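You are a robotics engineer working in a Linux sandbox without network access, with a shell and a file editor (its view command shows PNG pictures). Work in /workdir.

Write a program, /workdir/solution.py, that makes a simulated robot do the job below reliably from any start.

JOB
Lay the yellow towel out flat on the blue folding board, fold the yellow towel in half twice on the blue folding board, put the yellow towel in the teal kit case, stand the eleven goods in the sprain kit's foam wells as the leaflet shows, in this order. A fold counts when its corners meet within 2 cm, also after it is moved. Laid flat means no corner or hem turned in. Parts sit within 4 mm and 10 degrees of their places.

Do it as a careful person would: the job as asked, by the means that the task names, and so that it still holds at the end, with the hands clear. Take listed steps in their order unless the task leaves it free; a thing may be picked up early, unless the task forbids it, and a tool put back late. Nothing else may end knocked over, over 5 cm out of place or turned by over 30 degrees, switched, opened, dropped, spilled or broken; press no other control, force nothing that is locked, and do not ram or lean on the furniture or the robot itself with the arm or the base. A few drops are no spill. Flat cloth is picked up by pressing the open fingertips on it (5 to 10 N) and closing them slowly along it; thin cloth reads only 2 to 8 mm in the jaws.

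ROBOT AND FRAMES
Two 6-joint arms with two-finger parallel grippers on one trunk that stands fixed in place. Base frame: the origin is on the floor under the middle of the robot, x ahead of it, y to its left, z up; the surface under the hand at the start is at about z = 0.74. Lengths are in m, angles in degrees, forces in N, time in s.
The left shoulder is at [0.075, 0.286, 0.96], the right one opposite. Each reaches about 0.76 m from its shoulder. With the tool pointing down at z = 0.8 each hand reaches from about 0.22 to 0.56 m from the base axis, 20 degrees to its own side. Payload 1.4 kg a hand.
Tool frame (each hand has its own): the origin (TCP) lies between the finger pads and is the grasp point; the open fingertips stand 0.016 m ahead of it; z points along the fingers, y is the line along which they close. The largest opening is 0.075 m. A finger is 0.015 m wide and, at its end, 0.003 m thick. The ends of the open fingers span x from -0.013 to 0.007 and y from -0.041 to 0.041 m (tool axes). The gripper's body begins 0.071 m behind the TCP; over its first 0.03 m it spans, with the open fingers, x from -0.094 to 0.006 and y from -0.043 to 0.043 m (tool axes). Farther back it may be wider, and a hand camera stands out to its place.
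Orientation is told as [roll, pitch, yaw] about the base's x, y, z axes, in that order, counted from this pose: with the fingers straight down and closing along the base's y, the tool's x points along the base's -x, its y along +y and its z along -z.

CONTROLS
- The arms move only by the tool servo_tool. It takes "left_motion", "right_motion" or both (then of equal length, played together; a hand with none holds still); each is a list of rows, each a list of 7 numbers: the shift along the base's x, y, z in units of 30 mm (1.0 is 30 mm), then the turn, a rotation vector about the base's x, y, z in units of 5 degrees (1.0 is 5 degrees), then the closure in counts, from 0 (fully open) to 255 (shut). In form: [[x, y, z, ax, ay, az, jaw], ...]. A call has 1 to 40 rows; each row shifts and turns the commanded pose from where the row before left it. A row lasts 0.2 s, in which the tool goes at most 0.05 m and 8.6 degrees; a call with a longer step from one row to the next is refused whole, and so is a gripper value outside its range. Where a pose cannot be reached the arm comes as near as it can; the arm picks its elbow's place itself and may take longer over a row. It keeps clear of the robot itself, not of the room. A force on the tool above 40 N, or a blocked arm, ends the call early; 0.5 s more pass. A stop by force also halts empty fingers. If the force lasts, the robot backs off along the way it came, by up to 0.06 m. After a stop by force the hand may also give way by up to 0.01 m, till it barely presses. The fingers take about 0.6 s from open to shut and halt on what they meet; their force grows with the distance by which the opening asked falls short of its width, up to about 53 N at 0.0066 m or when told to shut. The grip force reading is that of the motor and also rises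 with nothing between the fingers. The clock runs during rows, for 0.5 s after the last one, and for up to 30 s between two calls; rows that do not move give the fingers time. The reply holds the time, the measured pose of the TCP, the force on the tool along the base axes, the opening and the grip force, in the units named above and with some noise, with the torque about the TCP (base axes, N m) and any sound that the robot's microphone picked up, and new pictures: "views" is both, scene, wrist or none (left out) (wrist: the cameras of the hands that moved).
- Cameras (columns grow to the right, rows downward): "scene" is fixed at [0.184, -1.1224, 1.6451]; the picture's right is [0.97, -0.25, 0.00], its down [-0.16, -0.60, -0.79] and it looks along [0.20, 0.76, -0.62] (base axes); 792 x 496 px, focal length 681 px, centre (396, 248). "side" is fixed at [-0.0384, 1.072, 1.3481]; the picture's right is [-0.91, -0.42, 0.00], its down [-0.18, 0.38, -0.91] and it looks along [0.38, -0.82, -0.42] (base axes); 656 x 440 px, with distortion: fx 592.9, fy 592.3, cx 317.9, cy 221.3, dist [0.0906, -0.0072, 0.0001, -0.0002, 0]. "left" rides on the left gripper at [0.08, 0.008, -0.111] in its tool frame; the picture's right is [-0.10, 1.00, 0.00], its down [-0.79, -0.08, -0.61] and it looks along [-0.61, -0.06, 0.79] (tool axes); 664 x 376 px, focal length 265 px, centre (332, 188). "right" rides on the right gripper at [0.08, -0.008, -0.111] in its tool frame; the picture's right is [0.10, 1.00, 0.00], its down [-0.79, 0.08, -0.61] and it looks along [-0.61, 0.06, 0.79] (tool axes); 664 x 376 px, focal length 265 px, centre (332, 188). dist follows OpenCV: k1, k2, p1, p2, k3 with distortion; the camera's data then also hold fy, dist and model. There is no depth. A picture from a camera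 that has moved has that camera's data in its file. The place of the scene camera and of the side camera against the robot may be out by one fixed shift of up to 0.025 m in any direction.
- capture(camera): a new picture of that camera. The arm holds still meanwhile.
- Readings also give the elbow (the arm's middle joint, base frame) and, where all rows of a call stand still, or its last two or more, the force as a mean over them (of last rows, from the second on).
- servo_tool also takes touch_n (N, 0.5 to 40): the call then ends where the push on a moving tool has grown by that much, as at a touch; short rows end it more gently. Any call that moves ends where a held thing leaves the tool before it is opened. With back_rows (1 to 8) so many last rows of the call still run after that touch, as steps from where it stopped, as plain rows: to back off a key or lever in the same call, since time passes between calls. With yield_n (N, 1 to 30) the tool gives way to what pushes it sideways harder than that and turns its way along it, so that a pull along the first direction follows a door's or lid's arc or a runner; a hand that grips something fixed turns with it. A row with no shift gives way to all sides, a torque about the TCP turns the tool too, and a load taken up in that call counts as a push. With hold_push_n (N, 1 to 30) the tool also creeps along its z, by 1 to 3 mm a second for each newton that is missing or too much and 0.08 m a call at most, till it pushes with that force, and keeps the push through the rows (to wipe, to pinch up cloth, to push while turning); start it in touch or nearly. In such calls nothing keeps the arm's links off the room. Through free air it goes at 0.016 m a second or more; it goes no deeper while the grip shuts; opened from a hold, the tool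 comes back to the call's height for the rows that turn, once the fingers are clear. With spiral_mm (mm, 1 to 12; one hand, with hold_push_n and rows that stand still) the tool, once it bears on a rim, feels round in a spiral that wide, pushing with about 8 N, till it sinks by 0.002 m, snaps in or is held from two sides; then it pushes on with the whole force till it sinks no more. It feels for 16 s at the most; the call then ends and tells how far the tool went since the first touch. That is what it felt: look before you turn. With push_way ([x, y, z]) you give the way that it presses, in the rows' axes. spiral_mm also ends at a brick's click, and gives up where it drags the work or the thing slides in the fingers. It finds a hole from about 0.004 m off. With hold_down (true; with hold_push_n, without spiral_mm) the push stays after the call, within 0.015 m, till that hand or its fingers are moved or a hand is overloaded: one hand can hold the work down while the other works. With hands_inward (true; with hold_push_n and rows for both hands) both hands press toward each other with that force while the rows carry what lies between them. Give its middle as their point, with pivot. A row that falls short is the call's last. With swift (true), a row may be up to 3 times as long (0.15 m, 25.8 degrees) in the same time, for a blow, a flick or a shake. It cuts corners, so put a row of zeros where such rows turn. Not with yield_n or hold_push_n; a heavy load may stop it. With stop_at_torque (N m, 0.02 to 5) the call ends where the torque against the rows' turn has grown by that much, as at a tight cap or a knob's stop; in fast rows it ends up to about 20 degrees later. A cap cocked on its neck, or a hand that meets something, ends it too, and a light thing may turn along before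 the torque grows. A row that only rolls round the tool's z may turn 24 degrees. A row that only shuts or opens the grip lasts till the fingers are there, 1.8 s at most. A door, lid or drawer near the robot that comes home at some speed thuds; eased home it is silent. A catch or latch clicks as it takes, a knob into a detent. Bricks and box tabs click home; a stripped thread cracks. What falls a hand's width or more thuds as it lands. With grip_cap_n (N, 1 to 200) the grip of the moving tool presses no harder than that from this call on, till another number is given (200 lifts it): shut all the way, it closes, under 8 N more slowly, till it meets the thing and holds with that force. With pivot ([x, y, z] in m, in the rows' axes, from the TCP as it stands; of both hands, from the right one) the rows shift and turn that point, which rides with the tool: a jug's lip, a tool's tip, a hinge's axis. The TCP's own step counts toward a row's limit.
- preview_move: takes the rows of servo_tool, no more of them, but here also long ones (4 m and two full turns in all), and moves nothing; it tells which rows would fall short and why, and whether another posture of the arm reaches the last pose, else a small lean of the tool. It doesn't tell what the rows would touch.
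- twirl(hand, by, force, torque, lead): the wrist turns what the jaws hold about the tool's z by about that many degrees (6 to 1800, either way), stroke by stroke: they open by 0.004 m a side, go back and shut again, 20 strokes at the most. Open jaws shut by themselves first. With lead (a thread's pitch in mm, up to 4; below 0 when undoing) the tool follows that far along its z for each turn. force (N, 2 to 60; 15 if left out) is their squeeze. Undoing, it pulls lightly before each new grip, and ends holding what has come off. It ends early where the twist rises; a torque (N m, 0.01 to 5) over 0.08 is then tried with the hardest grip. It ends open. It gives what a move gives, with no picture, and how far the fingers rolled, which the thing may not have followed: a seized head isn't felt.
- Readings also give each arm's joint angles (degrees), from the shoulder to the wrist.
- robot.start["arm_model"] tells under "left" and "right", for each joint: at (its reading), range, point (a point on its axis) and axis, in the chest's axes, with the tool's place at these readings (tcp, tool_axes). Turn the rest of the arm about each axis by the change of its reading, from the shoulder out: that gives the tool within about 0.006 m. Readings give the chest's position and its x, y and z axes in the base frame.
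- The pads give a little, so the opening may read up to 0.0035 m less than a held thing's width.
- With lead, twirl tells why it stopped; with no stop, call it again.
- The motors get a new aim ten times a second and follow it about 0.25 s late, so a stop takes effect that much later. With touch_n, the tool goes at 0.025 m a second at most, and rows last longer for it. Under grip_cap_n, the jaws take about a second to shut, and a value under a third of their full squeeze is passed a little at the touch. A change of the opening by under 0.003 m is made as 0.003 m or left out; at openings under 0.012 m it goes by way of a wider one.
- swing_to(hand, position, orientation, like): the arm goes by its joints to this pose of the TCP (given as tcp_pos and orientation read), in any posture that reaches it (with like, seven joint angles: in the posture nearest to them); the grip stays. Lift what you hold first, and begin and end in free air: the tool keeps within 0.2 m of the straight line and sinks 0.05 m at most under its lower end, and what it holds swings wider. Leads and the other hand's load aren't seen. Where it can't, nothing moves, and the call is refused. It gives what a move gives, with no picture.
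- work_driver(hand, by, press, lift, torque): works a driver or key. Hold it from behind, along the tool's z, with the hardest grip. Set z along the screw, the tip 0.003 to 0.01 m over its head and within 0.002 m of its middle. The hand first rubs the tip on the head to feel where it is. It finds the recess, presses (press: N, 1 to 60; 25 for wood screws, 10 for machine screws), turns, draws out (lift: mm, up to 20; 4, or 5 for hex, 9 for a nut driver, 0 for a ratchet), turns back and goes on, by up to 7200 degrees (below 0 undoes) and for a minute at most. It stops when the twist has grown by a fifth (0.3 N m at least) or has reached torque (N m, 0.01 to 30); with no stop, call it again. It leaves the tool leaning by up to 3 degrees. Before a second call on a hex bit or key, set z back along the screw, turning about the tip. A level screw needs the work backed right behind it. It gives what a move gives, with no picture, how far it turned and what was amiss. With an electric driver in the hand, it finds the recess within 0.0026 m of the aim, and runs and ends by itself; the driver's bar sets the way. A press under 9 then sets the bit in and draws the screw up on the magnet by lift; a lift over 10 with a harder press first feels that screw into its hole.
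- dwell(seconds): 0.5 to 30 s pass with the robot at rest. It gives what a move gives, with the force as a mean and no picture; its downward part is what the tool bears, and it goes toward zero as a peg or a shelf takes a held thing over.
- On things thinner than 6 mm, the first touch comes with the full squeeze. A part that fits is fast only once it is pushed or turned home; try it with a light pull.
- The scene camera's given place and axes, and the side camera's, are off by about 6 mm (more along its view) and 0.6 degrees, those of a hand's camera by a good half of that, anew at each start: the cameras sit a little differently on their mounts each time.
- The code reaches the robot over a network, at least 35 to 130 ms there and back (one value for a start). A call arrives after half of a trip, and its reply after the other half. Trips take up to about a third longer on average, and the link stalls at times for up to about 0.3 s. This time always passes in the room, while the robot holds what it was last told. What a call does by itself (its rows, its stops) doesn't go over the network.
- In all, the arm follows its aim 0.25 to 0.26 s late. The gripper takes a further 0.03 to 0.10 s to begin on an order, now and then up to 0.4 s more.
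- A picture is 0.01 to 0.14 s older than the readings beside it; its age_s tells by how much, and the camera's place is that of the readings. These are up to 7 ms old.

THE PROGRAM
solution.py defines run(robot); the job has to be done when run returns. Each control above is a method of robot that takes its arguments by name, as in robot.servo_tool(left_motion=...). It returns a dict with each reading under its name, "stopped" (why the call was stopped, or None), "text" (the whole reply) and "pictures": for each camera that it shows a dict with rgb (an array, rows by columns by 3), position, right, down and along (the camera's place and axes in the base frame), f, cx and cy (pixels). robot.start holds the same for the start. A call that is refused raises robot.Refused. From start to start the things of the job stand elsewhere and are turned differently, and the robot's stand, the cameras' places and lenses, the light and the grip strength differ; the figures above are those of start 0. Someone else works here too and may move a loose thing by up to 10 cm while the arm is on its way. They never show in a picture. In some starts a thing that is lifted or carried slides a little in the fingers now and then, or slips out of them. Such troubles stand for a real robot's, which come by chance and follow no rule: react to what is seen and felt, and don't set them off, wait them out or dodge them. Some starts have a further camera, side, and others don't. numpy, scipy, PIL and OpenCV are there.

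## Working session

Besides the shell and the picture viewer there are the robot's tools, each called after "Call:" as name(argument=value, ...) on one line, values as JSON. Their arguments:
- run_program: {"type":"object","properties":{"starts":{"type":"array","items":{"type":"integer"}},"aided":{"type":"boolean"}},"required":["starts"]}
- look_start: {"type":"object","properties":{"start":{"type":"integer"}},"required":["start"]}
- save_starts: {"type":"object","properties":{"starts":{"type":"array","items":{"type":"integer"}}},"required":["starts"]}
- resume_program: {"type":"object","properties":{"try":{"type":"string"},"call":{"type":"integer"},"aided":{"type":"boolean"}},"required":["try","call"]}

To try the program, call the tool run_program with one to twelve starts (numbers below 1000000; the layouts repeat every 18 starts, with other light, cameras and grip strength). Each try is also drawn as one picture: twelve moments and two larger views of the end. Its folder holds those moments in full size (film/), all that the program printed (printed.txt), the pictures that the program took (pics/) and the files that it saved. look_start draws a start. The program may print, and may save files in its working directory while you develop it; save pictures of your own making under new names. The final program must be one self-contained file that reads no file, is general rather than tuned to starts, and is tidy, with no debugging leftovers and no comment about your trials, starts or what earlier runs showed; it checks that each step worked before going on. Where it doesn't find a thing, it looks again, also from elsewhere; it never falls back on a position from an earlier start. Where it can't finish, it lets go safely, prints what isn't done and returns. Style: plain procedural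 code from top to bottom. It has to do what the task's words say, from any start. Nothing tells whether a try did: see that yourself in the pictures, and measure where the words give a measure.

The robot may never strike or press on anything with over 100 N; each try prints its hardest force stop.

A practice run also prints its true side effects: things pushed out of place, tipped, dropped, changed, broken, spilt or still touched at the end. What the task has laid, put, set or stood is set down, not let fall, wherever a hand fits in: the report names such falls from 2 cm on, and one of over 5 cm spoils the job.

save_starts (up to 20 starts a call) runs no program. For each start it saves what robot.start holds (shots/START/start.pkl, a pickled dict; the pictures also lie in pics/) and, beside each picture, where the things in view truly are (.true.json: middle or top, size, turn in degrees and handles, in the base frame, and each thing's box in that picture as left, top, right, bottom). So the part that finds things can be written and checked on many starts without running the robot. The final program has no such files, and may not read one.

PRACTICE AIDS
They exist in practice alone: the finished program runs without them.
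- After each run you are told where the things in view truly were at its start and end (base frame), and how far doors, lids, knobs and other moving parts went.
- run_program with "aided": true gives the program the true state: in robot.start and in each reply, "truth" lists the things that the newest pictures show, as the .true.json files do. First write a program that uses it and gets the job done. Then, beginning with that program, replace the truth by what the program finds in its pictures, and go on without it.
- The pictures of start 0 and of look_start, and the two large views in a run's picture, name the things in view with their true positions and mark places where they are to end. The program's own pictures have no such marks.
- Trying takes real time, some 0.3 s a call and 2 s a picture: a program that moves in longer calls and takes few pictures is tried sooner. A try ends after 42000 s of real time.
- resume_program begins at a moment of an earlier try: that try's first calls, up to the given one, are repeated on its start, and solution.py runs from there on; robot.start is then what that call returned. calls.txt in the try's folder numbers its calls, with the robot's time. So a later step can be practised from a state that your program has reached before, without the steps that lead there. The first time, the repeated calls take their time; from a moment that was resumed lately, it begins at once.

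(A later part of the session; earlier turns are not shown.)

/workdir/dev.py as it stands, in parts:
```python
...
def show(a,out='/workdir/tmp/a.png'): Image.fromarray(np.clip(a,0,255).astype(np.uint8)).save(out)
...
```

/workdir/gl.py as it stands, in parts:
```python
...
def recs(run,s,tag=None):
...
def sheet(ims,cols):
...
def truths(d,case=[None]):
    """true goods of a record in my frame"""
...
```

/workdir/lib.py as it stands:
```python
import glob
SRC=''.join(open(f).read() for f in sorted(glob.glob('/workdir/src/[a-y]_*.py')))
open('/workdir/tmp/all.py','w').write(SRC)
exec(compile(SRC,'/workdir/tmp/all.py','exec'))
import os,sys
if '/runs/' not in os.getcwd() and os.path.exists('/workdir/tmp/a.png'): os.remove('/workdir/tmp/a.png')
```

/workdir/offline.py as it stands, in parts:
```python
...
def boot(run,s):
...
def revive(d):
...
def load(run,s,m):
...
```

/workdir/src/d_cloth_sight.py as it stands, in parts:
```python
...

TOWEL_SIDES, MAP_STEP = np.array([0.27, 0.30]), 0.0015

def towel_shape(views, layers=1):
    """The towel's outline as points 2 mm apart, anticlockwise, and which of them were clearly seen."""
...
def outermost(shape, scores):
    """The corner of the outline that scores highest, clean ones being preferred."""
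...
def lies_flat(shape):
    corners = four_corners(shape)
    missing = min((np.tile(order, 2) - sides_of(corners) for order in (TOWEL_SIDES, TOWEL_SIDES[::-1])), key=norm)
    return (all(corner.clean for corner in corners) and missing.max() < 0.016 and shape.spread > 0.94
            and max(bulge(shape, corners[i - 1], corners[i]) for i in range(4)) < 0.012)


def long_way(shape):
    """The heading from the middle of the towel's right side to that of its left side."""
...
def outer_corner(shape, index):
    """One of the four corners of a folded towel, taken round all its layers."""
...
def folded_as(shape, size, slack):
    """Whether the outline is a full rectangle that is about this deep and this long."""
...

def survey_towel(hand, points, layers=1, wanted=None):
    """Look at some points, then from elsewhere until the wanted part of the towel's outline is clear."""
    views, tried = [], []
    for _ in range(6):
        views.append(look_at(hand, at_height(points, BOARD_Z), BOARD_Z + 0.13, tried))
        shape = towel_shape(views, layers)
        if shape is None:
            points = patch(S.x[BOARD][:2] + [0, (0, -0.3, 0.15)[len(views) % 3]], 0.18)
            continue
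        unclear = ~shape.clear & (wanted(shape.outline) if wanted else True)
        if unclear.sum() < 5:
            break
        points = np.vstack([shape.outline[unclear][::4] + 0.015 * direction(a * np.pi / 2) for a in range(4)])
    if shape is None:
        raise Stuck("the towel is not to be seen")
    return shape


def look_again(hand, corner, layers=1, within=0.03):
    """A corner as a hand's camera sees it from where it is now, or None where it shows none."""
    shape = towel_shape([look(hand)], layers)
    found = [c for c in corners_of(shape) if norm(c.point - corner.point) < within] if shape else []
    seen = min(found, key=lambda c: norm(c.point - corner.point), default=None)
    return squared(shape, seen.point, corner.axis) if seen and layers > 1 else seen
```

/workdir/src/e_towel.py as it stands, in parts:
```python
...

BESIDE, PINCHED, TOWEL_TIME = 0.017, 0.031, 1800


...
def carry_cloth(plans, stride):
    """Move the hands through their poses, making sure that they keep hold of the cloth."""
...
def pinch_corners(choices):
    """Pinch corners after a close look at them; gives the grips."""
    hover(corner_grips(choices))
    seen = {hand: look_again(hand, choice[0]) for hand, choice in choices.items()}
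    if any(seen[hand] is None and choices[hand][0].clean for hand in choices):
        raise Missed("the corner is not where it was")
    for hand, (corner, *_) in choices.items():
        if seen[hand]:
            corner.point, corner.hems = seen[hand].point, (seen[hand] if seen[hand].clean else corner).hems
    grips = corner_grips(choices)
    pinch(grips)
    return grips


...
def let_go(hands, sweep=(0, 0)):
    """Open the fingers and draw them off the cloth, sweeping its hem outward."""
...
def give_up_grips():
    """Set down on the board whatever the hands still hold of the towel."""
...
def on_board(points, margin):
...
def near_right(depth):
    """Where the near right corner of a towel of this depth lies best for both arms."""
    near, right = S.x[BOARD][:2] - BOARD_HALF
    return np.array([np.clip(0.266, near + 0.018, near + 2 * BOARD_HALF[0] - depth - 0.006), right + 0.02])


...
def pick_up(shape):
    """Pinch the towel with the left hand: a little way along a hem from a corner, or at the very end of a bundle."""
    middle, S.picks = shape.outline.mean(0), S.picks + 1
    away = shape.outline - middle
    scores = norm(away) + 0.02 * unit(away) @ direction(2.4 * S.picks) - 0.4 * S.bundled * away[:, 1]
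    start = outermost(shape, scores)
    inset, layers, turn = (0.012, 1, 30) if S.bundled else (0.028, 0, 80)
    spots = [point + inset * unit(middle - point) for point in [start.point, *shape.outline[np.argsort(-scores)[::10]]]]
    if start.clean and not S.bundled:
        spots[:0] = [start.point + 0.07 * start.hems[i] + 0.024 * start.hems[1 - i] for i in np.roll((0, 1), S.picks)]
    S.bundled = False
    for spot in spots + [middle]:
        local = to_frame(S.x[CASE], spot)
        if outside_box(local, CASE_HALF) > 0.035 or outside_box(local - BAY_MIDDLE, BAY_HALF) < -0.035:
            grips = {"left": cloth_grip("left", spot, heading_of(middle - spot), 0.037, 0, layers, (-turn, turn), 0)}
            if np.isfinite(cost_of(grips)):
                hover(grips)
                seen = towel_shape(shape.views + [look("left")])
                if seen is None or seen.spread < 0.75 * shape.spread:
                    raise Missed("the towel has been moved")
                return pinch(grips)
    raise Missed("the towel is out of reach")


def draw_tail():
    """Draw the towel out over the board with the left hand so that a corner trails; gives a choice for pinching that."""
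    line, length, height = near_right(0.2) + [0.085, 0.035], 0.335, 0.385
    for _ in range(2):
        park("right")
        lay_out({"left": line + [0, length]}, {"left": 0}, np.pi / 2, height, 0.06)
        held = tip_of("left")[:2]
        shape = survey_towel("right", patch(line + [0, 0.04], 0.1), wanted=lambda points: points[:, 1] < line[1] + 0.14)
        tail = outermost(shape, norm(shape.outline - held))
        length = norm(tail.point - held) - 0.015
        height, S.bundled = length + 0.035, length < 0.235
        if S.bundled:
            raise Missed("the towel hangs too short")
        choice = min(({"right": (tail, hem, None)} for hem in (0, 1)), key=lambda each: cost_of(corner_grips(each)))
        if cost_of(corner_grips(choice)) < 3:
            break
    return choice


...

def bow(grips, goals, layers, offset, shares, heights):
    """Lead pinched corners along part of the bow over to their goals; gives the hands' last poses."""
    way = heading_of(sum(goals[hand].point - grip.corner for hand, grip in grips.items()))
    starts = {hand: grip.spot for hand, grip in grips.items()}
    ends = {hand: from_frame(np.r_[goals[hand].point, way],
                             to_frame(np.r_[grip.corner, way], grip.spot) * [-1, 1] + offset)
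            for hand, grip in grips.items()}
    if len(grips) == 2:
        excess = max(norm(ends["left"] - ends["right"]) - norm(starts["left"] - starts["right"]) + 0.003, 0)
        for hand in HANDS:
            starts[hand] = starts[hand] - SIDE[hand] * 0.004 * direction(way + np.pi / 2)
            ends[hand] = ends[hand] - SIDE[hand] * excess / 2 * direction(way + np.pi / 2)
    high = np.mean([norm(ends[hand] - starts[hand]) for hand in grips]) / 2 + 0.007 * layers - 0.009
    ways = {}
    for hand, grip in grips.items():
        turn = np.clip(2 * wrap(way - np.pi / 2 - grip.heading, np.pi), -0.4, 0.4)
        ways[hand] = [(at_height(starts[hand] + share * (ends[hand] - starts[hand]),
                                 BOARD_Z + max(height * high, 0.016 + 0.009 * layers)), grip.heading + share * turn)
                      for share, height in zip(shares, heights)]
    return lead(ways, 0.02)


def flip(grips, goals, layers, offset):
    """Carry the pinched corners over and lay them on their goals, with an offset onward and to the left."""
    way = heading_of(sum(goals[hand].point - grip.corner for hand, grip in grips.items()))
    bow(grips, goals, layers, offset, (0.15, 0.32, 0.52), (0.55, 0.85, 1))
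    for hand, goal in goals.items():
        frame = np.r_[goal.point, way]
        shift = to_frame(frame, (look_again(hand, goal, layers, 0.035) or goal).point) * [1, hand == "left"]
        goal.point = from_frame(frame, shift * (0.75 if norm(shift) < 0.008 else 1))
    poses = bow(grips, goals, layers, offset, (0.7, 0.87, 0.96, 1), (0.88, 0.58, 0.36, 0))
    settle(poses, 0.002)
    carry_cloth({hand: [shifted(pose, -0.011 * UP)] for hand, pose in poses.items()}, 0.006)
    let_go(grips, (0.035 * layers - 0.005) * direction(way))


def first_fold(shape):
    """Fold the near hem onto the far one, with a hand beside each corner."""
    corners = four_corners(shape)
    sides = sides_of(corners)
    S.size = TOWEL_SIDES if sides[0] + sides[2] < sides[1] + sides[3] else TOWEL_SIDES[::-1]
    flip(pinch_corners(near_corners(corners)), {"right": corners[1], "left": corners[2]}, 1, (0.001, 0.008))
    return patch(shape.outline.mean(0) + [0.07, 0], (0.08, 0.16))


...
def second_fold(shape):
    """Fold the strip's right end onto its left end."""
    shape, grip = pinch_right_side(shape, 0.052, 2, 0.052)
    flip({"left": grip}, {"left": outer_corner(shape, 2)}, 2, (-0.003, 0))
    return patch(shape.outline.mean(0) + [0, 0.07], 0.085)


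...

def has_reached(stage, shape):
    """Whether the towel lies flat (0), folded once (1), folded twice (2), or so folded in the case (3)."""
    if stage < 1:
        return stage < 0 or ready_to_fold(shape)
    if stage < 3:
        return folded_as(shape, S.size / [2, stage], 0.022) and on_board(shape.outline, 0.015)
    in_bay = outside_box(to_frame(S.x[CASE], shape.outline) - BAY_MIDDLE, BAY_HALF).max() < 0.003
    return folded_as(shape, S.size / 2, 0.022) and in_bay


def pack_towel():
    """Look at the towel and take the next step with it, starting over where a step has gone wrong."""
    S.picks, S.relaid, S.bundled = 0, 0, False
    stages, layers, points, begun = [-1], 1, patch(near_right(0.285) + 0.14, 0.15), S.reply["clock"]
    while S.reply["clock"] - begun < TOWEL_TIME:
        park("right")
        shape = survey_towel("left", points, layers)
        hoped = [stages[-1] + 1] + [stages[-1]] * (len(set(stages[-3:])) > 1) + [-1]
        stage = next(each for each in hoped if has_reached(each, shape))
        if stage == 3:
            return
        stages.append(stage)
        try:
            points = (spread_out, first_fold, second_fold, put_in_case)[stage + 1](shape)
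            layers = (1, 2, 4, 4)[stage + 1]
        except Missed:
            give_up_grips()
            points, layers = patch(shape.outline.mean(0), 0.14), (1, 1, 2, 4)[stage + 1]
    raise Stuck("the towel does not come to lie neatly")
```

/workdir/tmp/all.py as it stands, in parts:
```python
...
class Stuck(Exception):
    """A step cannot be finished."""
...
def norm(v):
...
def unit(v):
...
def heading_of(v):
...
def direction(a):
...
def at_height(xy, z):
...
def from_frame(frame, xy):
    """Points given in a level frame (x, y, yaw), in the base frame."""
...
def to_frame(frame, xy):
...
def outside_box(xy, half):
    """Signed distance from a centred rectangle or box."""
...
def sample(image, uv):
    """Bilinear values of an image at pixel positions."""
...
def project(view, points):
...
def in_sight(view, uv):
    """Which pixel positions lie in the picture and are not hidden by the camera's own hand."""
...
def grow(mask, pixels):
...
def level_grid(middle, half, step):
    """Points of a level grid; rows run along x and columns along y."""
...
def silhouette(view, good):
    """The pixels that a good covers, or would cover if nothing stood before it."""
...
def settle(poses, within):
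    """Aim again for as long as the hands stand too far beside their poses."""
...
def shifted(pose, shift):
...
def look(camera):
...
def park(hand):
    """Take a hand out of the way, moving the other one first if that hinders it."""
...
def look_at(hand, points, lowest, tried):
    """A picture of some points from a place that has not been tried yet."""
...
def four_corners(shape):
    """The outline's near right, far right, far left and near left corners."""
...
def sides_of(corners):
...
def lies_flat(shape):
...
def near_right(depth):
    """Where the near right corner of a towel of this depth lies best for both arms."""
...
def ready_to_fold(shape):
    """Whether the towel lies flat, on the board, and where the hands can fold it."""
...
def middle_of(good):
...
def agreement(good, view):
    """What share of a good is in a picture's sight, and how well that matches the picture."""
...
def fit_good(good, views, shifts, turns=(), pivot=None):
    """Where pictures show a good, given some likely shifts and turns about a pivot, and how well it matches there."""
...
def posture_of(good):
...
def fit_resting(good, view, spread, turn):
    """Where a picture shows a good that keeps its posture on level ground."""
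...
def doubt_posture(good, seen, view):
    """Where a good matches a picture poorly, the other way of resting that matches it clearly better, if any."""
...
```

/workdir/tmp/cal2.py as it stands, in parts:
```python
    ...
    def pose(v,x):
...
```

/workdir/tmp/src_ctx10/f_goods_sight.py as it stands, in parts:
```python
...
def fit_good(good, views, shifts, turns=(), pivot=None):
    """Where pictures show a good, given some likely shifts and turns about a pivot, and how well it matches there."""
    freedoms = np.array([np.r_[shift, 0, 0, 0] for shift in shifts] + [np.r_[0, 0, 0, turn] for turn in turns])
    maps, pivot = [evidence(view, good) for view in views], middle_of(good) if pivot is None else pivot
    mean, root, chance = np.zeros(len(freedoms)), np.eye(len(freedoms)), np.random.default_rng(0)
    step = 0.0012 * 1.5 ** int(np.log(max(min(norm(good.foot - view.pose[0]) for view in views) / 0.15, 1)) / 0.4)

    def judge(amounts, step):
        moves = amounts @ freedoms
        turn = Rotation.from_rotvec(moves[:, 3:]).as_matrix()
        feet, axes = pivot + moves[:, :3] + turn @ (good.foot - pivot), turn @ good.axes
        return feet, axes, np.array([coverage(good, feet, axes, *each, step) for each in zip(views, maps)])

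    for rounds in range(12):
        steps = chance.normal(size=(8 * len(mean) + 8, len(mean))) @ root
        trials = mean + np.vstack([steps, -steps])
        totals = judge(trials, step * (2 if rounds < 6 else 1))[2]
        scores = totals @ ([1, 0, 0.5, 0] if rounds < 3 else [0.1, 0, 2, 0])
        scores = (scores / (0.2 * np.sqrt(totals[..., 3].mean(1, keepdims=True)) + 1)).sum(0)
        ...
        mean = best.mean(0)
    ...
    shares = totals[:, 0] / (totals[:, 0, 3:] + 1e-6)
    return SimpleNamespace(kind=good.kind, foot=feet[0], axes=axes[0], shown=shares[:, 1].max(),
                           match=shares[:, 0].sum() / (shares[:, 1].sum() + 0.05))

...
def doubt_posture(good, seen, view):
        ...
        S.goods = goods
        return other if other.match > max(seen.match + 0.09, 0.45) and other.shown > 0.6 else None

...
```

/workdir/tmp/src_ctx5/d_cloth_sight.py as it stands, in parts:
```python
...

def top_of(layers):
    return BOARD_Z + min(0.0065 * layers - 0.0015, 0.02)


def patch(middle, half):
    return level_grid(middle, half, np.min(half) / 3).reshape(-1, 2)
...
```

```bash
cd /workdir && cat > tmp/h7.py <<'E'
import sys;sys.path.insert(0,'/workdir')
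from offline import *
import re
f=lambda v:'(%s)'%','.join('%d'%x for x in np.round(np.asarray(v)*1000))
for run in ('026','024'):
  for dd in sorted(glob.glob(f'/workdir/runs/{run}_start*'),key=lambda s:int(s.split('start')[-1])):
    s=int(dd.split('start')[-1]);boot(run,s);prev=''
    for l in open(dd+'/dev.txt'):
        m=re.match(r'\[(\w+) m(\d+) c\d+ t\d+ r\d+ sp([\d.]+)/(\S+)',l)
        if not m: continue
        if m[1]=='L1' and float(m[3])>.955:
            d=load(run,s,int(m[2]));c=four_corners(d.shape);p=np.array([k.point for k in c]);b=S.x[BOARD]
            print(run[1:],s,m[2],'first' if prev=='apex' else 'relay',m[3],m[4],'bx%.3f'%b[0],'nr',f(p[0]-near_right(.28)),'fr',f(p[1]-near_right(.28)-[.28,0]),'sides',f(sides_of(c)),'flat',int(lies_flat(d.shape)),'over',f([outside_box(to_frame(b,p),BOARD_HALF).max()]),'ready',int(ready_to_fold(d.shape)))
        prev=m[1]
E
python tmp/h7.py
```

```text
26 12 13 relay 1.02 1.0 bx0.403 nr (-3,6) fr (-7,15) sides (276,293,276,300) flat 1 over (-27) ready 1
26 14 7 first 1.00 0.99 bx0.454 nr (16,-9) fr (30,-12) sides (294,274,290,279) flat 1 over (-8) ready 1
26 15 7 first 1.00 0.98 bx0.354 nr (5,-4) fr (13,9) sides (288,278,287,280) flat 1 over (6) ready 1
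26 15 11 first 0.97 0.95 bx0.354 nr (24,-4) fr (20,28) sides (278,265,273,301) flat 0 over (13) ready 0
26 15 14 relay 1.03 0.99 bx0.354 nr (5,14) fr (2,10) sides (277,299,281,303) flat 1 over (2) ready 1
26 16 4 first 1.01 1.0 bx0.405 nr (33,-28) fr (43,4) sides (292,274,295,280) flat 1 over (8) ready 0
26 16 6 relay 0.96 0.95 bx0.405 nr (21,-27) fr (28,1) sides (288,272,260,286) flat 0 over (7) ready 0
26 16 7 relay 1.01 1.0 bx0.405 nr (-19,61) fr (-5,14) sides (298,274,295,278) flat 1 over (-4) ready 1
26 17 5 relay 0.99 0.97 bx0.403 nr (34,11) fr (44,-8) sides (291,270,296,228) flat 0 over (-1) ready 0
26 17 6 relay 1.01 0.99 bx0.403 nr (10,-29) fr (27,-17) sides (297,272,295,280) flat 1 over (9) ready 0
26 17 7 relay 1.01 1.0 bx0.403 nr (10,5) fr (27,12) sides (297,276,300,279) flat 1 over (-18) ready 1
26 19 4 first 0.99 0.98 bx0.405 nr (54,-27) fr (44,-17) sides (270,296,274,297) flat 1 over (8) ready 0
26 19 5 relay 1.02 1.0 bx0.405 nr (-4,9) fr (-6,10) sides (278,295,276,300) flat 1 over (-29) ready 1
26 23 6 first 1.01 1.0 bx0.403 nr (26,-12) fr (38,1) sides (292,274,293,278) flat 1 over (-8) ready 1
26 23 17 first 1.00 0.99 bx0.404 nr (-14,22) fr (-20,0) sides (275,289,266,300) flat 1 over (-19) ready 1
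26 24 4 first 0.97 0.96 bx0.454 nr (33,-19) fr (39,8) sides (288,258,293,277) flat 1 over (0) ready 1
26 24 9 relay 1.01 0.99 bx0.455 nr (-28,18) fr (-12,22) sides (296,275,284,279) flat 1 over (9) ready 0
26 24 10 relay 1.02 1.0 bx0.455 nr (17,1) fr (33,12) sides (297,276,294,282) flat 1 over (-20) ready 1
26 27 5 relay 0.97 0.97 bx0.456 nr (8,4) fr (23,6) sides (295,272,259,286) flat 0 over (-24) ready 0
26 27 6 relay 1.01 1.0 bx0.456 nr (-29,51) fr (-13,18) sides (298,268,292,280) flat 1 over (10) ready 0
26 27 7 relay 1.02 1.0 bx0.456 nr (5,12) fr (23,14) sides (298,276,299,279) flat 1 over (-22) ready 1
26 28 14 first 1.00 0.99 bx0.455 nr (-8,16) fr (-17,12) sides (271,291,269,297) flat 1 over (-10) ready 1
26 29 4 first 0.99 0.99 bx0.355 nr (-22,16) fr (-7,10) sides (295,272,290,278) flat 1 over (-6) ready 1
26 31 4 first 1.00 1.0 bx0.454 nr (9,-9) fr (18,7) sides (289,270,289,281) flat 1 over (-11) ready 1
24 0 4 first 0.98 0.98 bx0.452 nr (-17,27) fr (3,7) sides (300,269,247,281) flat 0 over (0) ready 0
24 0 5 relay 1.00 1.0 bx0.452 nr (3,0) fr (18,5) sides (295,275,290,280) flat 1 over (-19) ready 1
24 1 5 relay 1.01 0.99 bx0.404 nr (25,-10) fr (41,3) sides (296,271,300,279) flat 1 over (-5) ready 1
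24 2 7 first 1.00 1.0 bx0.454 nr (3,-5) fr (-5,10) sides (272,293,274,300) flat 1 over (-11) ready 1
24 3 4 first 1.01 1.0 bx0.354 nr (-14,-2) fr (-1,5) sides (293,275,291,282) flat 1 over (-8) ready 1
24 4 6 relay 1.01 1.0 bx0.404 nr (8,0) fr (25,8) sides (297,274,295,283) flat 1 over (-20) ready 1
24 5 11 first 0.99 0.97 bx0.403 nr (-15,12) fr (-19,6) sides (276,292,245,314) flat 0 over (-25) ready 0
24 5 12 relay 1.01 0.98 bx0.403 nr (5,6) fr (1,7) sides (276,295,266,298) flat 1 over (-26) ready 1
24 6 5 relay 1.01 1.0 bx0.457 nr (-15,2) fr (1,6) sides (296,271,297,276) flat 1 over (-4) ready 1
24 7 4 first 0.98 0.97 bx0.355 nr (56,-18) fr (5,-21) sides (229,289,275,304) flat 0 over (2) ready 0
24 7 5 relay 0.97 0.97 bx0.355 nr (53,-6) fr (7,-14) sides (234,286,263,296) flat 0 over (8) ready 0
24 7 7 relay 1.03 1.0 bx0.355 nr (9,10) fr (5,15) sides (276,296,277,297) flat 1 over (-2) ready 1
24 8 4 first 1.00 0.98 bx0.355 nr (0,-7) fr (5,-2) sides (284,271,295,280) flat 1 over (-1) ready 1
24 9 4 first 1.00 0.99 bx0.453 nr (9,14) fr (19,6) sides (291,275,288,280) flat 1 over (-26) ready 1
24 10 6 first 0.97 0.97 bx0.454 nr (24,-23) fr (46,12) sides (303,249,289,278) flat 0 over (3) ready 0
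24 10 7 relay 1.01 1.0 bx0.454 nr (16,-7) fr (32,11) sides (296,274,293,279) flat 1 over (-14) ready 1
24 11 4 first 1.00 0.99 bx0.356 nr (-6,-6) fr (5,6) sides (291,273,293,279) flat 1 over (-1) ready 1
```

```bash
cd /workdir && cp -r src tmp/src_026 && python - <<'E'
import re
def sub(path,a,b):
    t=open(path).read();assert t.count(a)==1,(a,t.count(a));open(path,'w').write(t.replace(a,b))
d='src/d_cloth_sight.py';e='src/e_towel.py'
sub(d,'np.array([0.27, 0.30]), 0.0015','np.array([0.278, 0.298]), 0.0015')
sub(d,'missing.max() < 0.016 and shape.spread > 0.94','missing.max() < 0.018 and shape.spread > 0.93')
sub(d,'''def survey_towel(''','''def rumpled(shape, layers):
    """Whether sharp shadows show well within a folded towel's outline."""
    frame = np.r_[shape.outline.mean(0), long_way(shape)]
    grid = from_frame(frame, level_grid((0, 0), np.ptp(to_frame(frame, shape.outline), axis=0) / 2 - 0.035, 0.002))
    for view in shape.views:
        uv = project(view, at_height(grid, top_of(layers)))
        light = cv2.GaussianBlur(np.log(sample(view.shade[..., :2].sum(2), uv)), (0, 0), 0.8)
        if ((np.hypot(*np.gradient(light)) > 0.05) & grow(in_sight(view, uv), -3)).sum() > 80:
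            return True
    return False


def top_corner(view, corner, layers):
    """Where the top layer's hems meet, in the frame of a folded towel's outer corner; None if they do not show."""
    grid = level_grid((-0.035, -0.035), 0.05, 0.001)
    uv = project(view, at_height(from_frame(np.r_[corner.point, corner.axis], grid), top_of(layers)))
    light = sample(view.shade[..., :2].sum(2), uv) * (sample(view.yellow, uv) > 0.5)
    light /= np.median(light[light > 0]) if light.any() else 1
    along, hems = np.arange(2, 35), np.zeros((2,) + light.shape, np.float32)
    for side in (0, 1):
        fall = np.clip(np.roll(light, 1, side) - np.roll(light, -1, side), -0.12, 0.12) * grow(in_sight(view, uv), -2)
        for slope in np.linspace(-0.3, 0.3, 9):
            line = np.zeros((71, 71), np.float32)
            line[35 + np.round(slope * along).astype(int), 35 - along] = 1 / len(along)
            hems[side] = np.maximum(hems[side], ndimage.correlate(fall, line.T if side else line, mode="constant"))
    meetings = grid[(hems.min(0) > 0.066) & (hems.sum(0) == ndimage.maximum_filter(hems.sum(0), 5))]
    return meetings[meetings.sum(1).argmin()] if len(meetings) else None


def survey_towel(''')
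sub(d,'''def rumpled(''','''def top_of(layers):
    return BOARD_Z + 0.006 * layers - 0.003


def rumpled(''')
sub(d,'''def look_again(hand, corner, layers=1, within=0.03):
    """A corner as a hand's camera sees it from where it is now, or None where it shows none."""
    shape = towel_shape([look(hand)], layers)
''','''def corner_in(view, corner, layers=1, within=0.03):
    """A corner as a picture shows it, or None where it shows none near its place."""
    shape = towel_shape([view], layers)
''')
t=open(d).read()
t+='''

def corner_gap(shape, index, layers, lowest=None):
    """How far apart a close look shows the layers at a corner, given where the lowest was before it was covered."""
    corner, tried = outer_corner(shape, index), []
    for _ in range(3):
        view = look_at("left", at_height(patch(corner.point, 0.04), top_of(layers)), BOARD_Z + 0.085, tried)
        corner = corner_in(view, corner, layers) or corner
        top = top_corner(view, corner, layers)
        if top is not None:
            return max(norm(top), 0 if lowest is None else norm(lowest - corner.point))
    return np.inf
'''
open(d,'w').write(t)
sub(e,'seen = {hand: look_again(hand, choice[0]) for','seen = {hand: corner_in(look(hand), choice[0]) for')
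sub(e,'''BESIDE, PINCHED, TOWEL_TIME = 0.017, 0.031, 1800
''','''BESIDE, PINCHED, TOWEL_TIME = 0.017, 0.031, 2600

# How to pick the towel up as it lies: toward which end, how far within it, how widely, and at an edge or from above.
PICKS = {"heap": ((0, 0), 0.028, 0.037, 0), "bundle": ((0, -0.4), 0.012, 0.037, 1), "folded": ((0.3, 0.3), 0.04, 0.03, 0)}
''')
sub(e,'''depth - 0.006), right + 0.02])''','''depth - 0.006),
                     np.clip(0.14, right + 0.02, right + 0.04)])''')
sub(e,'''    middle, S.picks = shape.outline.mean(0), S.picks + 1
    away = shape.outline - middle
    scores = norm(away) + 0.02 * unit(away) @ direction(2.4 * S.picks) - 0.4 * S.bundled * away[:, 1]
    start = outermost(shape, scores)
    inset, layers, turn = (0.012, 1, 30) if S.bundled else (0.028, 0, 80)
    spots = [point + inset * unit(middle - point) for point in [start.point, *shape.outline[np.argsort(-scores)[::10]]]]
    if start.clean and not S.bundled:
        spots[:0] = [start.point + 0.07 * start.hems[i] + 0.024 * start.hems[1 - i] for i in np.roll((0, 1), S.picks)]
    S.bundled = False
''','''    middle, (toward, inset, width, layers) = shape.outline.mean(0), PICKS[S.lies]
    away, turn = shape.outline - middle, 30 if layers else 80
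    scores = norm(away) + 0.02 * unit(away) @ direction(2.4 * S.picks) + away @ toward
    start = outermost(shape, scores)
    spots = [point + inset * unit(middle - point) for point in [start.point, *shape.outline[np.argsort(-scores)[::10]]]]
    if S.lies == "folded" or S.lies == "heap" and start.clean:
        spots[:0] = [start.point + 0.07 * start.hems[i] + (inset - 0.004) * start.hems[1 - i]
                     for i in np.roll((0, 1), S.picks)]
    S.lies, S.picks = "heap", S.picks + 1
''')
sub(e,'heading_of(middle - spot), 0.037, 0, layers','heading_of(middle - spot), width, 0, layers')
sub(e,'''        height, S.bundled = length + 0.035, length < 0.235
        if S.bundled:
            raise''','''        height = length + 0.035
        if length < 0.235:
            S.lies = "bundle"
            raise''')
sub(e,'''def bow(grips, goals, layers, offset, shares, heights):''','''def bow(grips, goals, layers, offsets, shares, heights):''')
sub(e,'''* [-1, 1] + offset)''','''* [-1, 1] + offsets[hand])''')
t=open(e).read()
a=t.index('def flip(');b=t.index('def first_fold(')
t=t[:a]+'''def follow_goals(goals, way, layers, sideways):
    """Move goals to where the hands' cameras see those corners now: along the way, and some of them sideways too."""
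    for hand, goal in goals.items():
        frame = np.r_[goal.point, way]
        shift = to_frame(frame, (corner_in(look(hand), goal, layers, 0.035) or goal).point) * [1, hand in sideways]
        goal.point = from_frame(frame, shift * (0.75 if norm(shift) < 0.008 else 1))


def flip(grips, goals, layers, offsets):
    """Carry the pinched corners over and lay them on their goals, each with an offset onward and to the left."""
    way = heading_of(sum(goals[hand].point - grip.corner for hand, grip in grips.items()))
    bow(grips, goals, layers, offsets, (0.15, 0.32, 0.52), (0.55, 0.85, 1))
    follow_goals(goals, way, layers, ["left"])
    poses = bow(grips, goals, layers, offsets, (0.7, 0.87, 0.96, 1), (0.88, 0.58, 0.36, 0))
    if layers > 1:
        follow_goals(goals, way, layers, [])
        poses = bow(grips, goals, layers, offsets, [1], [0])
    settle(poses, 0.002)
    carry_cloth({hand: [shifted(pose, -0.011 * UP)] for hand, pose in poses.items()}, 0.006)
    let_go(grips, (0.035 * layers - 0.005) * direction(way))


'''+t[b:]
open(e,'w').write(t)
sub(e,'''{"right": corners[1], "left": corners[2]}, 1, (0.001, 0.008))''','''{"right": corners[1], "left": corners[2]}, 1,
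         {"right": (-0.011, 0.008), "left": (-0.001, 0.008)})''')
sub(e,'''    flip({"left": grip}, {"left": outer_corner(shape, 2)}, 2, (-0.003, 0))
''','''    goal = outer_corner(shape, 2)
    flip({"left": grip}, {"left": goal}, 2, {"left": (-0.007, 0)})
    S.lowest = from_frame(np.r_[goal.point, goal.axis], (-0.006, 0))
''')
t=open(e).read()
a=t.index('def has_reached(')
t=t[:a]+'''def has_reached(stage, shape):
    """Whether the towel lies flat (0), folded once (1), folded twice (2), or so folded in the case (3)."""
    if stage < 1:
        return stage < 0 or ready_to_fold(shape)
    layers, corners, gap = ((2, (2, 1), 0.019), (4, [2], 0.018), (4, [2], 0.0165))[stage - 1]
    in_bay = outside_box(to_frame(S.x[CASE], shape.outline) - BAY_MIDDLE, BAY_HALF).max() < 0.003
    lowest, S.lowest = S.lowest, None
    return (folded_as(shape, S.size / [2, layers / 2], 0.022) and not rumpled(shape, layers)
            and (in_bay if stage == 3 else on_board(shape.outline, 0.015))
            and all(corner_gap(shape, index, layers, lowest) < gap + S.leeway for index in corners))


def pack_towel():
    """Look at the towel and take the next step with it, starting over where a step has gone wrong."""
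    S.picks, S.relaid, S.lies, S.lowest, S.leeway = 1, 0, "heap", None, 0.0
    stages, layers, points, begun = [-1], 1, patch(near_right(0.285) + 0.14, 0.15), S.reply["clock"]
    while S.reply["clock"] - begun < TOWEL_TIME:
        park("right")
        shape = survey_towel("left", points, layers)
        hoped = [stages[-1] + 1] + [stages[-1]] * (len(set(stages[-3:])) > 1) + [-1]
        stage = next(each for each in hoped if has_reached(each, shape))
        if stage == 3:
            return
        if stage < 0 and layers > 1:
            S.lies, S.leeway = "folded", S.leeway + 0.0007
        stages.append(stage)
        try:
            points = (spread_out, first_fold, second_fold, put_in_case)[stage + 1](shape)
            layers = (1, 2, 4, 4)[stage + 1]
        except Missed:
            give_up_grips()
            points, layers = patch(shape.outline.mean(0), 0.14), (1, 1, 2, 4)[stage + 1]
    raise Stuck("the towel does not come to lie neatly")
'''
open(e,'w').write(t)
E
grep -n "look_again\|bundled" src/*.py *.py | head; sed -n '/^def squared/,/^def folded_as/p' src/d_cloth_sight.py
```

```text
towdev.py:60:@wrapper('look_again')
def squared(shape, point, axis):
    """The corner near a point where the outermost hems of several layers would meet, given the heading of one."""
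    frame = np.r_[point, axis]
    local = to_frame(frame, shape.outline[norm(shape.outline - point) < 0.025])
    return SimpleNamespace(point=from_frame(frame, local.max(0)), axis=axis)


def outer_corner(shape, index):
    """One of the four corners of a folded towel, taken round all its layers."""
    return squared(shape, four_corners(shape)[index].point, long_way(shape) + (index + 1) * np.pi / 2)


def folded_as(shape, size, slack):
```

```bash
cd /workdir && sed -i 's/goal.axis\], (-0.006, 0))/goal.axis], (-0.002, -0.006))/' src/e_towel.py && cat > tmp/h4.py <<'E'
import sys,time;sys.path.insert(0,'/workdir');sys.path.insert(0,'/workdir/tmp')
from h2 import *
f=lambda v:'(%s)'%','.join('%d'%x for x in np.round(np.asarray(v)*1000))
rows=[];t0=time.time()
for o in D:
    if o['tag']!=sys.argv[1]: continue
    v=revive(o['view']);S.x=o['x'];c=SimpleNamespace(**o)
    c=corner_in(v,c,o['layers']) or c
    p=top_corner(v,c,o['layers'])
    C=o['C'];C=C[np.argsort(norm(C[:,:2]-c.point))[:o['layers']]];C=C[np.argsort(C[:,2])]
    loc=to_frame(np.r_[c.point,c.axis],C);gap=norm(loc[:,None]-loc).max()
    rows.append((o['i'],gap,'%s/%d.%d:%d>%s'%(o['run'][1:],o['s'],o['i'],gap*1000,'--' if p is None else '%d'%(norm(p)*1000))))
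print(*[t[2] for t in sorted(rows)],time.time()-t0)
E
python tmp/h4.py L2; python tmp/h4.py L4
```

```text
26/12.1:8>3 26/15.1:12>2 26/28.1:15>8 26/24.1:17>7 26/23.1:17>15 26/29.1:17>10 26/19.1:18>2 26/23.1:18>17 26/31.1:18>8 26/27.1:18>10 26/17.1:18>1 26/24.1:19>6 26/15.1:22>4 26/16.1:24>2 26/14.1:26>6 24/11.2:1>1 24/4.2:4>4 26/12.2:4>1 26/19.2:4>4 26/29.2:5>2 26/31.2:6>2 24/9.2:6>1 26/14.2:7>2 24/7.2:7>1 26/15.2:7>1 26/27.2:7>3 26/16.2:7>1 24/0.2:8>0 24/3.2:8>2 26/23.2:8>5 24/2.2:9>4 26/28.2:10>0 26/24.2:10>1 24/5.2:10>3 26/24.2:10>1 24/10.2:10>0 24/6.2:10>0 24/8.2:11>10 26/15.2:12>1 24/1.2:12>5 26/23.2:12>4 26/17.2:12>3 54.628660440444946
26/23.2:9>7 24/0.2:11>9 24/8.2:11>14 24/0.2:11>5 26/12.2:13>15 24/10.2:13>15 24/11.2:14>14 24/10.2:14>11 26/31.2:14>9 26/29.2:14>14 24/4.2:15>15 24/2.2:16>11 26/14.2:18>13 26/27.2:19>19 24/3.2:19>18 26/19.2:19>19 24/7.2:19>19 26/28.2:20>10 26/24.2:22>19 24/6.2:23>23 24/8.2:24>19 24/0.2:24>20 24/1.2:24>21 26/15.2:25>22 24/5.2:26>23 24/7.2:28>29 26/16.2:31>22 26/17.2:34>9 24/9.2:61>62 31.026918172836304
```

```bash
cd /workdir && tail -n 12 runs/026_start31/dev.txt | cut -c1-330; cat > tmp/g9.py <<'E'
exec(open('/workdir/gl.py').read())
boot('026',31)
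ims=[]
for d in recs('026',31):
    if d.n<33 or d.n>42: continue
    S.x=d.x;v=revive(d.view);S.goods=d.goods;T=[t for t in truths(d) if t.kind=='box'];B=[g for g in d.goods if g.kind=='box']
    print(d.n,d.tag,'cam',v.pose[0],'true',T and T[0].foot,'mine',B and (B[0].foot,round(B[0].distance,3),round(B[0].match,2)))
    if B and d.tag=='take':
        g=B[0];dist=norm(middle_of(g)-v.pose[0]);seen=fit_resting(g,v,.005+.01*dist,.15);o=doubt_posture(g,seen,v)
        print('   agree',np.round(agreement(g,v),2),'seen',seen.foot,round(seen.match,2),round(seen.shown,2),'other',o and (o.foot,posture_of(o),round(o.match,2),round(o.shown,2)))
        for dz in (.003,.006):
            s2=fit_good(g,[v],np.diag([.006,.006,dz]),[.15*UP]);print('   free z',dz,s2.foot,round(s2.match,2),round(s2.shown,2))
        im=v.rgb.astype(np.uint8).copy()
        for gg,col in ((g,(0,255,0)),(seen,(255,255,0))): cv2.drawContours(im,cv2.findContours(silhouette(v,gg).astype(np.uint8),cv2.RETR_EXTERNAL,cv2.CHAIN_APPROX_NONE)[0],-1,col,1)
        ims.append(im)
sheet(ims,2)
E
python tmp/g9.py
```

```text
0ban t-35 c1.3 g5 #123 NEW5 bandage [279,-285] [-1,-2,0]0/0 m0.85 GONE5 bandage [338,-298] ? MISSED(a good is not where it was) 
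0ban t-35 c1.2 g6 #125 see [-2,-1,0]0/0 w41 |11 [1,1,-1]12/13 |11 [0,2,-1]1/1 in =>  ok  [-1,2,0]0/0 t291 r35 
1ban t-32 c1.2 g10 #140 see [-1,-2,0]0/0 w41 |11 [1,1,-1]12/13 |11 [-1,1,-1]1/1 in =>  ok  [0,2,0]0/0 t323 r37 
2jar t-27 c0.6 g14 #155 see [0,0,0]0/0 w38 |11 [-1,0,1]11/11 |11 [-1,1,3]3/1 in =>  ok  [-1,2,0]0/0 t353 r40 
3can t-29 c1.0 g18 #170 see [0,-1,0]0/0 w34 |11 [-1,0,0]11/11 |11 [-2,1,1]1/1 in =>  ok  [1,1,0]0/0 t382 r42 
4rol t-25 c0.7 g22 #186 see [-2,-1,0]0/0 w41 |10 [0,0,2]12/13 |11 [0,0,1]1/3 OUT[7,0,16] |10 [-1,0,1]12/10 |10 [0,0,1]0/3 in =>  ok  [1,1,0]0/0 t431 r45 
5rol t-22 c0.7 g28 #210 see [0,-1,0]0/0 w39 |11 [-1,-1,2]12/12 |11 [0,-1,2]1/3 OUT[4,-1,15] |11 [-2,-1,1]11/10 |11 [-1,-1,1]1/3 in =>  ok  [-1,-1,0]0/0 t475 r48 
6box* t-65 c7.0 g34 #232 {#233 40 (right hand): the arm was blocked; the commanded pos} NEW34 box [886,-454] ? m0.82 GONE34 box [778,-393] [4,0,0]0/0 MISSED(a good is not where it was) MISSED(a good seems out of reach) NEW36 box [766,-397] [-7,-4,0]0/0 m0.68 MISSED(a good seems out of reach) 
6box* t-65 c4.4 g37 #239 NEW37 box [824,-432] ? m0.81 GONE37 box [766,-397] [-7,-4,0]0/0 MISSED(a good is not where it was) NEW38 box [767,-397] [-6,-4,0]0/0 m0.67 MISSED(a good seems out of reach) 
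6box* t-65 c4.5 g39 #243 NEW39 box [815,-431] ? m0.80 GONE39 box [767,-397] [-6,-4,0]0/0 MISSED(a good is not where it was) NEW40 box [770,-400] [-4,-6,0]0/0 m0.64 MISSED(a good seems out of reach) 
6box* t-67 c6.4 g41 #247 NEW41 box [814,-439] ? m0.78 GONE41 box [770,-400] [-4,-6,0]0/0 MISSED(a good is not where it was) NEW42 box [760,-399] [-13,-6,0]0/0 m0.79 
DONE
33 stand_goods cam [ 0.444 -0.156  0.881] true [ 0.774 -0.393  0.74 ] mine (array([ 0.778, -0.393,  0.74 ]), np.float64(0.457), np.float64(0.7))
34 take cam [ 0.625 -0.359  0.786] true [ 0.774 -0.393  0.74 ] mine (array([ 0.778, -0.393,  0.74 ]), np.float64(0.457), np.float64(0.7))
   agree [1.   0.21] seen [ 0.774 -0.401  0.74 ] 0.63 1.0 other (array([ 0.886, -0.454,  0.751]), np.int64(1), np.float64(0.82), np.float64(1.0))
   free z 0.003 [ 0.775 -0.402  0.738] 0.63 1.0
   free z 0.006 [ 0.775 -0.402  0.738] 0.63 1.0
35 look_from_above cam [ 0.417 -0.293  1.108] true [ 0.774 -0.393  0.74 ] mine (array([ 0.886, -0.454,  0.751]), np.float64(0.272), np.float64(0.82))
36 look_from_above cam [ 0.414 -0.382  1.121] true [ 0.774 -0.393  0.74 ] mine (array([ 0.886, -0.454,  0.751]), np.float64(0.272), np.float64(0.82))
37 take cam [ 0.623 -0.374  0.795] true [ 0.774 -0.393  0.74 ] mine (array([ 0.886, -0.454,  0.751]), np.float64(0.272), np.float64(0.82))
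   agree [ 0.03 -0.38] seen [ 0.887 -0.452  0.751] 0.0 0.0 other None
   free z 0.003 [ 0.887 -0.452  0.751] -0.0 0.0
   free z 0.006 [ 0.887 -0.452  0.751] -0.0 0.0
38 look_from_above cam [ 0.503 -0.394  0.972] true [ 0.774 -0.393  0.74 ] mine (array([ 0.886, -0.454,  0.751]), np.float64(0.272), np.float64(0.82))
39 take cam [ 0.633 -0.376  0.803] true [ 0.774 -0.393  0.74 ] mine (array([ 0.886, -0.454,  0.751]), np.float64(0.272), np.float64(0.82))
   agree [ 0.02 -0.25] seen [ 0.887 -0.453  0.751] -0.0 0.0 other None
   free z 0.003 [ 0.887 -0.453  0.751] -0.0 0.0
   free z 0.006 [ 0.887 -0.453  0.751] -0.0 0.0
40 look_from_above cam [ 0.461 -0.307  1.012] true [ 0.774 -0.393  0.74 ] mine (array([ 0.886, -0.454,  0.751]), np.float64(0.272), np.float64(0.82))
41 take cam [ 0.64  -0.358  0.797] true [ 0.774 -0.393  0.74 ] mine (array([ 0.886, -0.454,  0.751]), np.float64(0.272), np.float64(0.82))
   agree [0. 0.] seen [ 0.886 -0.454  0.751] 0.0 0.0 other None
   free z 0.003 [ 0.886 -0.454  0.751] 0.0 0.0
   free z 0.006 [ 0.886 -0.454  0.751] 0.0 0.0
42 look_from_above cam [ 0.394 -0.487  1.087] true [ 0.774 -0.393  0.74 ] mine (array([ 0.886, -0.454,  0.751]), np.float64(0.272), np.float64(0.82))
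```

View /workdir/tmp/a.png

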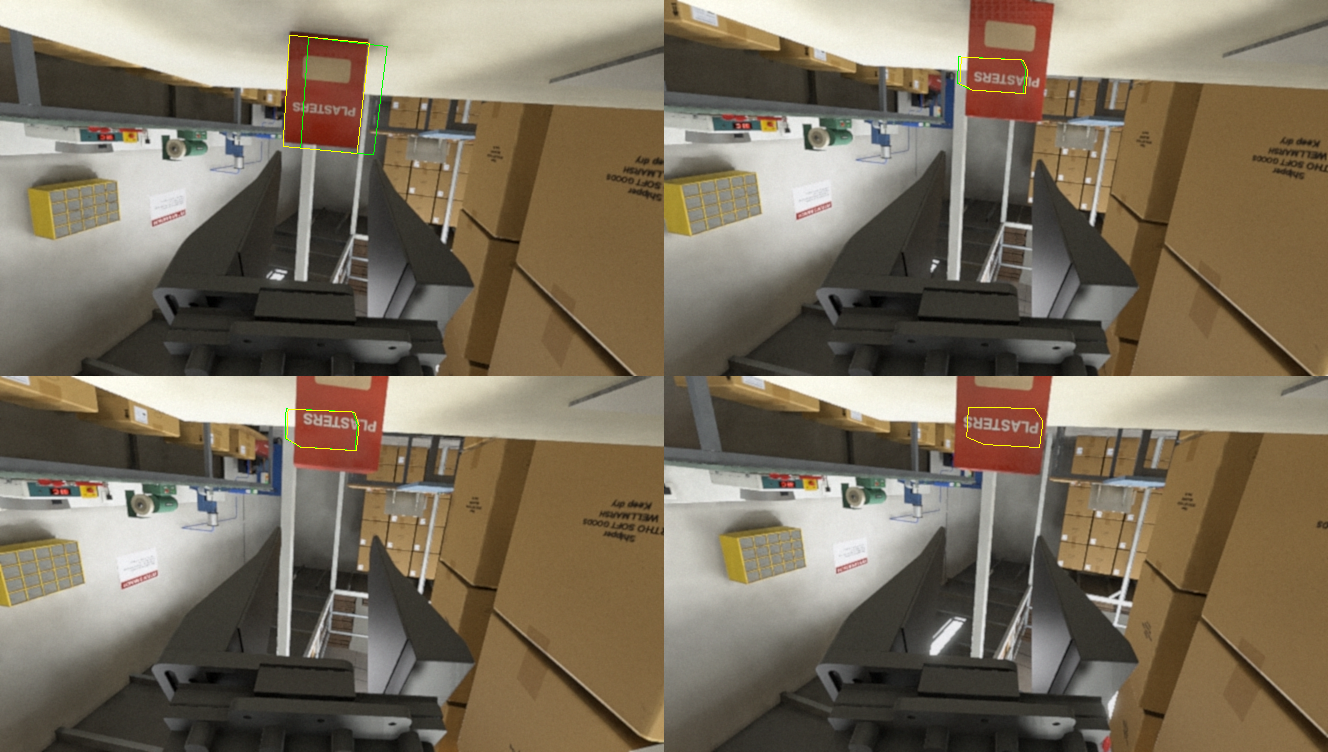

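```bash
cd /workdir && python - <<'E'
def sub(path,a,b):
    t=open(path).read();assert t.count(a)==1,(a,t.count(a));open(path,'w').write(t.replace(a,b))
f='src/f_goods_sight.py'
sub(f,'''shown=shares[:, 1].max(),
                           match=''','''shown=shares[:, 1].max(),
                           explained=totals[:, 0, 0].sum(), match=''')
sub(f,'''        return other if other.match > max(seen.match + 0.09, 0.45) and other.shown > 0.6 else None''','''        better = other.match > max(seen.match + 0.09, 0.45) and other.explained > 0.85 * seen.explained
        return other if better and other.shown > 0.6 else None''')
E
python tmp/g9.py | sed -n 2,3p; sed -n 232,235p runs/026_start31/calls.txt | cut -c1-300; cat joints.py | head -30; python - <<'E'
import pickle
with open('/workdir/runs/026_start31/log.pkl','rb') as f:
    while True:
        try: r=pickle.load(f)
        except EOFError: break
        t=r[-1]['text'] if isinstance(r[-1],dict) and 'text' in r[-1] else ''
        if 'blocked' in t: print(r[0],t[:1200])
E
```

```text
34 take cam [ 0.625 -0.359  0.786] true [ 0.774 -0.393  0.74 ] mine (array([ 0.778, -0.393,  0.74 ]), np.float64(0.457), np.float64(0.7))
   agree [1.   0.21] seen [ 0.774 -0.401  0.74 ] 0.63 1.0 other None
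232 475.4 s capture
233 485.7 s servo_tool
234 487.7 s servo_tool
235 487.8 s capture
# python3 joints.py RUN start from to : measured joints and (command - measured) of the right arm
exec(open('/workdir/offline.py').read())
def history(run,s,h='right'):
    L=readlog(f'runs/{run}_start{s}/log.pkl');set_up(SimpleNamespace(start=L[0][2]));aim=read_pose(L[0][2],h);out=[]
    for i,(n,kw,r) in enumerate(L):
        if n!='servo_tool' or h+'_motion' not in kw: continue
        path=[]
        for row in kw[h+'_motion']: aim=(aim[0]+np.array(row[:3])*.03,turn_of(np.array(row[3:6])*5*DEG)@aim[1]);path.append(inverse(h,aim))
        q=inverse(h,read_pose(r,h));out.append((i,q,np.array(path),r,kw))
        if r['stopped']: aim=read_pose(r,h)
    return out
if __name__=='__main__':
    np.set_printoptions(precision=1)
    for a in sys.argv[2:]:
        s,lo,hi=map(int,a.split(':'));print('start',s)
        for i,q,path,r,kw in history(sys.argv[1],s):
            if lo<=i<=hi: print(i,len(path),q/DEG,(path[-1]-q)/DEG,'F',np.round(r['right_force']).astype(int),'w%.0f'%(r['right_gripper_width']*1000),[k[:5] for k in kw if 'motion' not in k] or '')
servo_tool clock: 485.7
left_tcp_pos: [0.2582, 0.4696, 1.0277]
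left_orientation: [-2.2, -10.0, 39.9]
left_force: [0.7, -0.2, -0.4]
left_moment: [0.01, -0.04, -0.05]
left_gripper_width: 0.0745
left_finger_force: 0.0
left_joint angles: [-41.9, -1.0, 0.0, 93.8, 77.3, 87.4, -1.9]
left_elbow: [0.0711, 0.3101, 1.224]
right_tcp_pos: [0.7768, -0.388, 0.8625]
right_orientation: [1.6, -62.7, -16.4]
right_force: [6.8, -0.5, 0.3]
right_moment: [-0.01, 0.07, 0.02]
right_gripper_width: 0.0508
right_finger_force: 0.1
right_joint angles: [-5.4, 77.8, 0.0, 26.7, 13.0, 98.2, 5.1]
right_elbow: [0.337, -0.3261, 1.016]
right joints allow a turn about the tool's z of: [110.0, -120.0]
chest position: [-0.0, -0.0002, 0.9598]
chest axes: [[1.0, 0.0, 0.0], [0.0, 1.0, 0.0], [0.0, 0.0, 1.0]]
stops so far: 1
stopped in row 40 (right hand): the arm was blocked; the commanded pose is now the measured one
```

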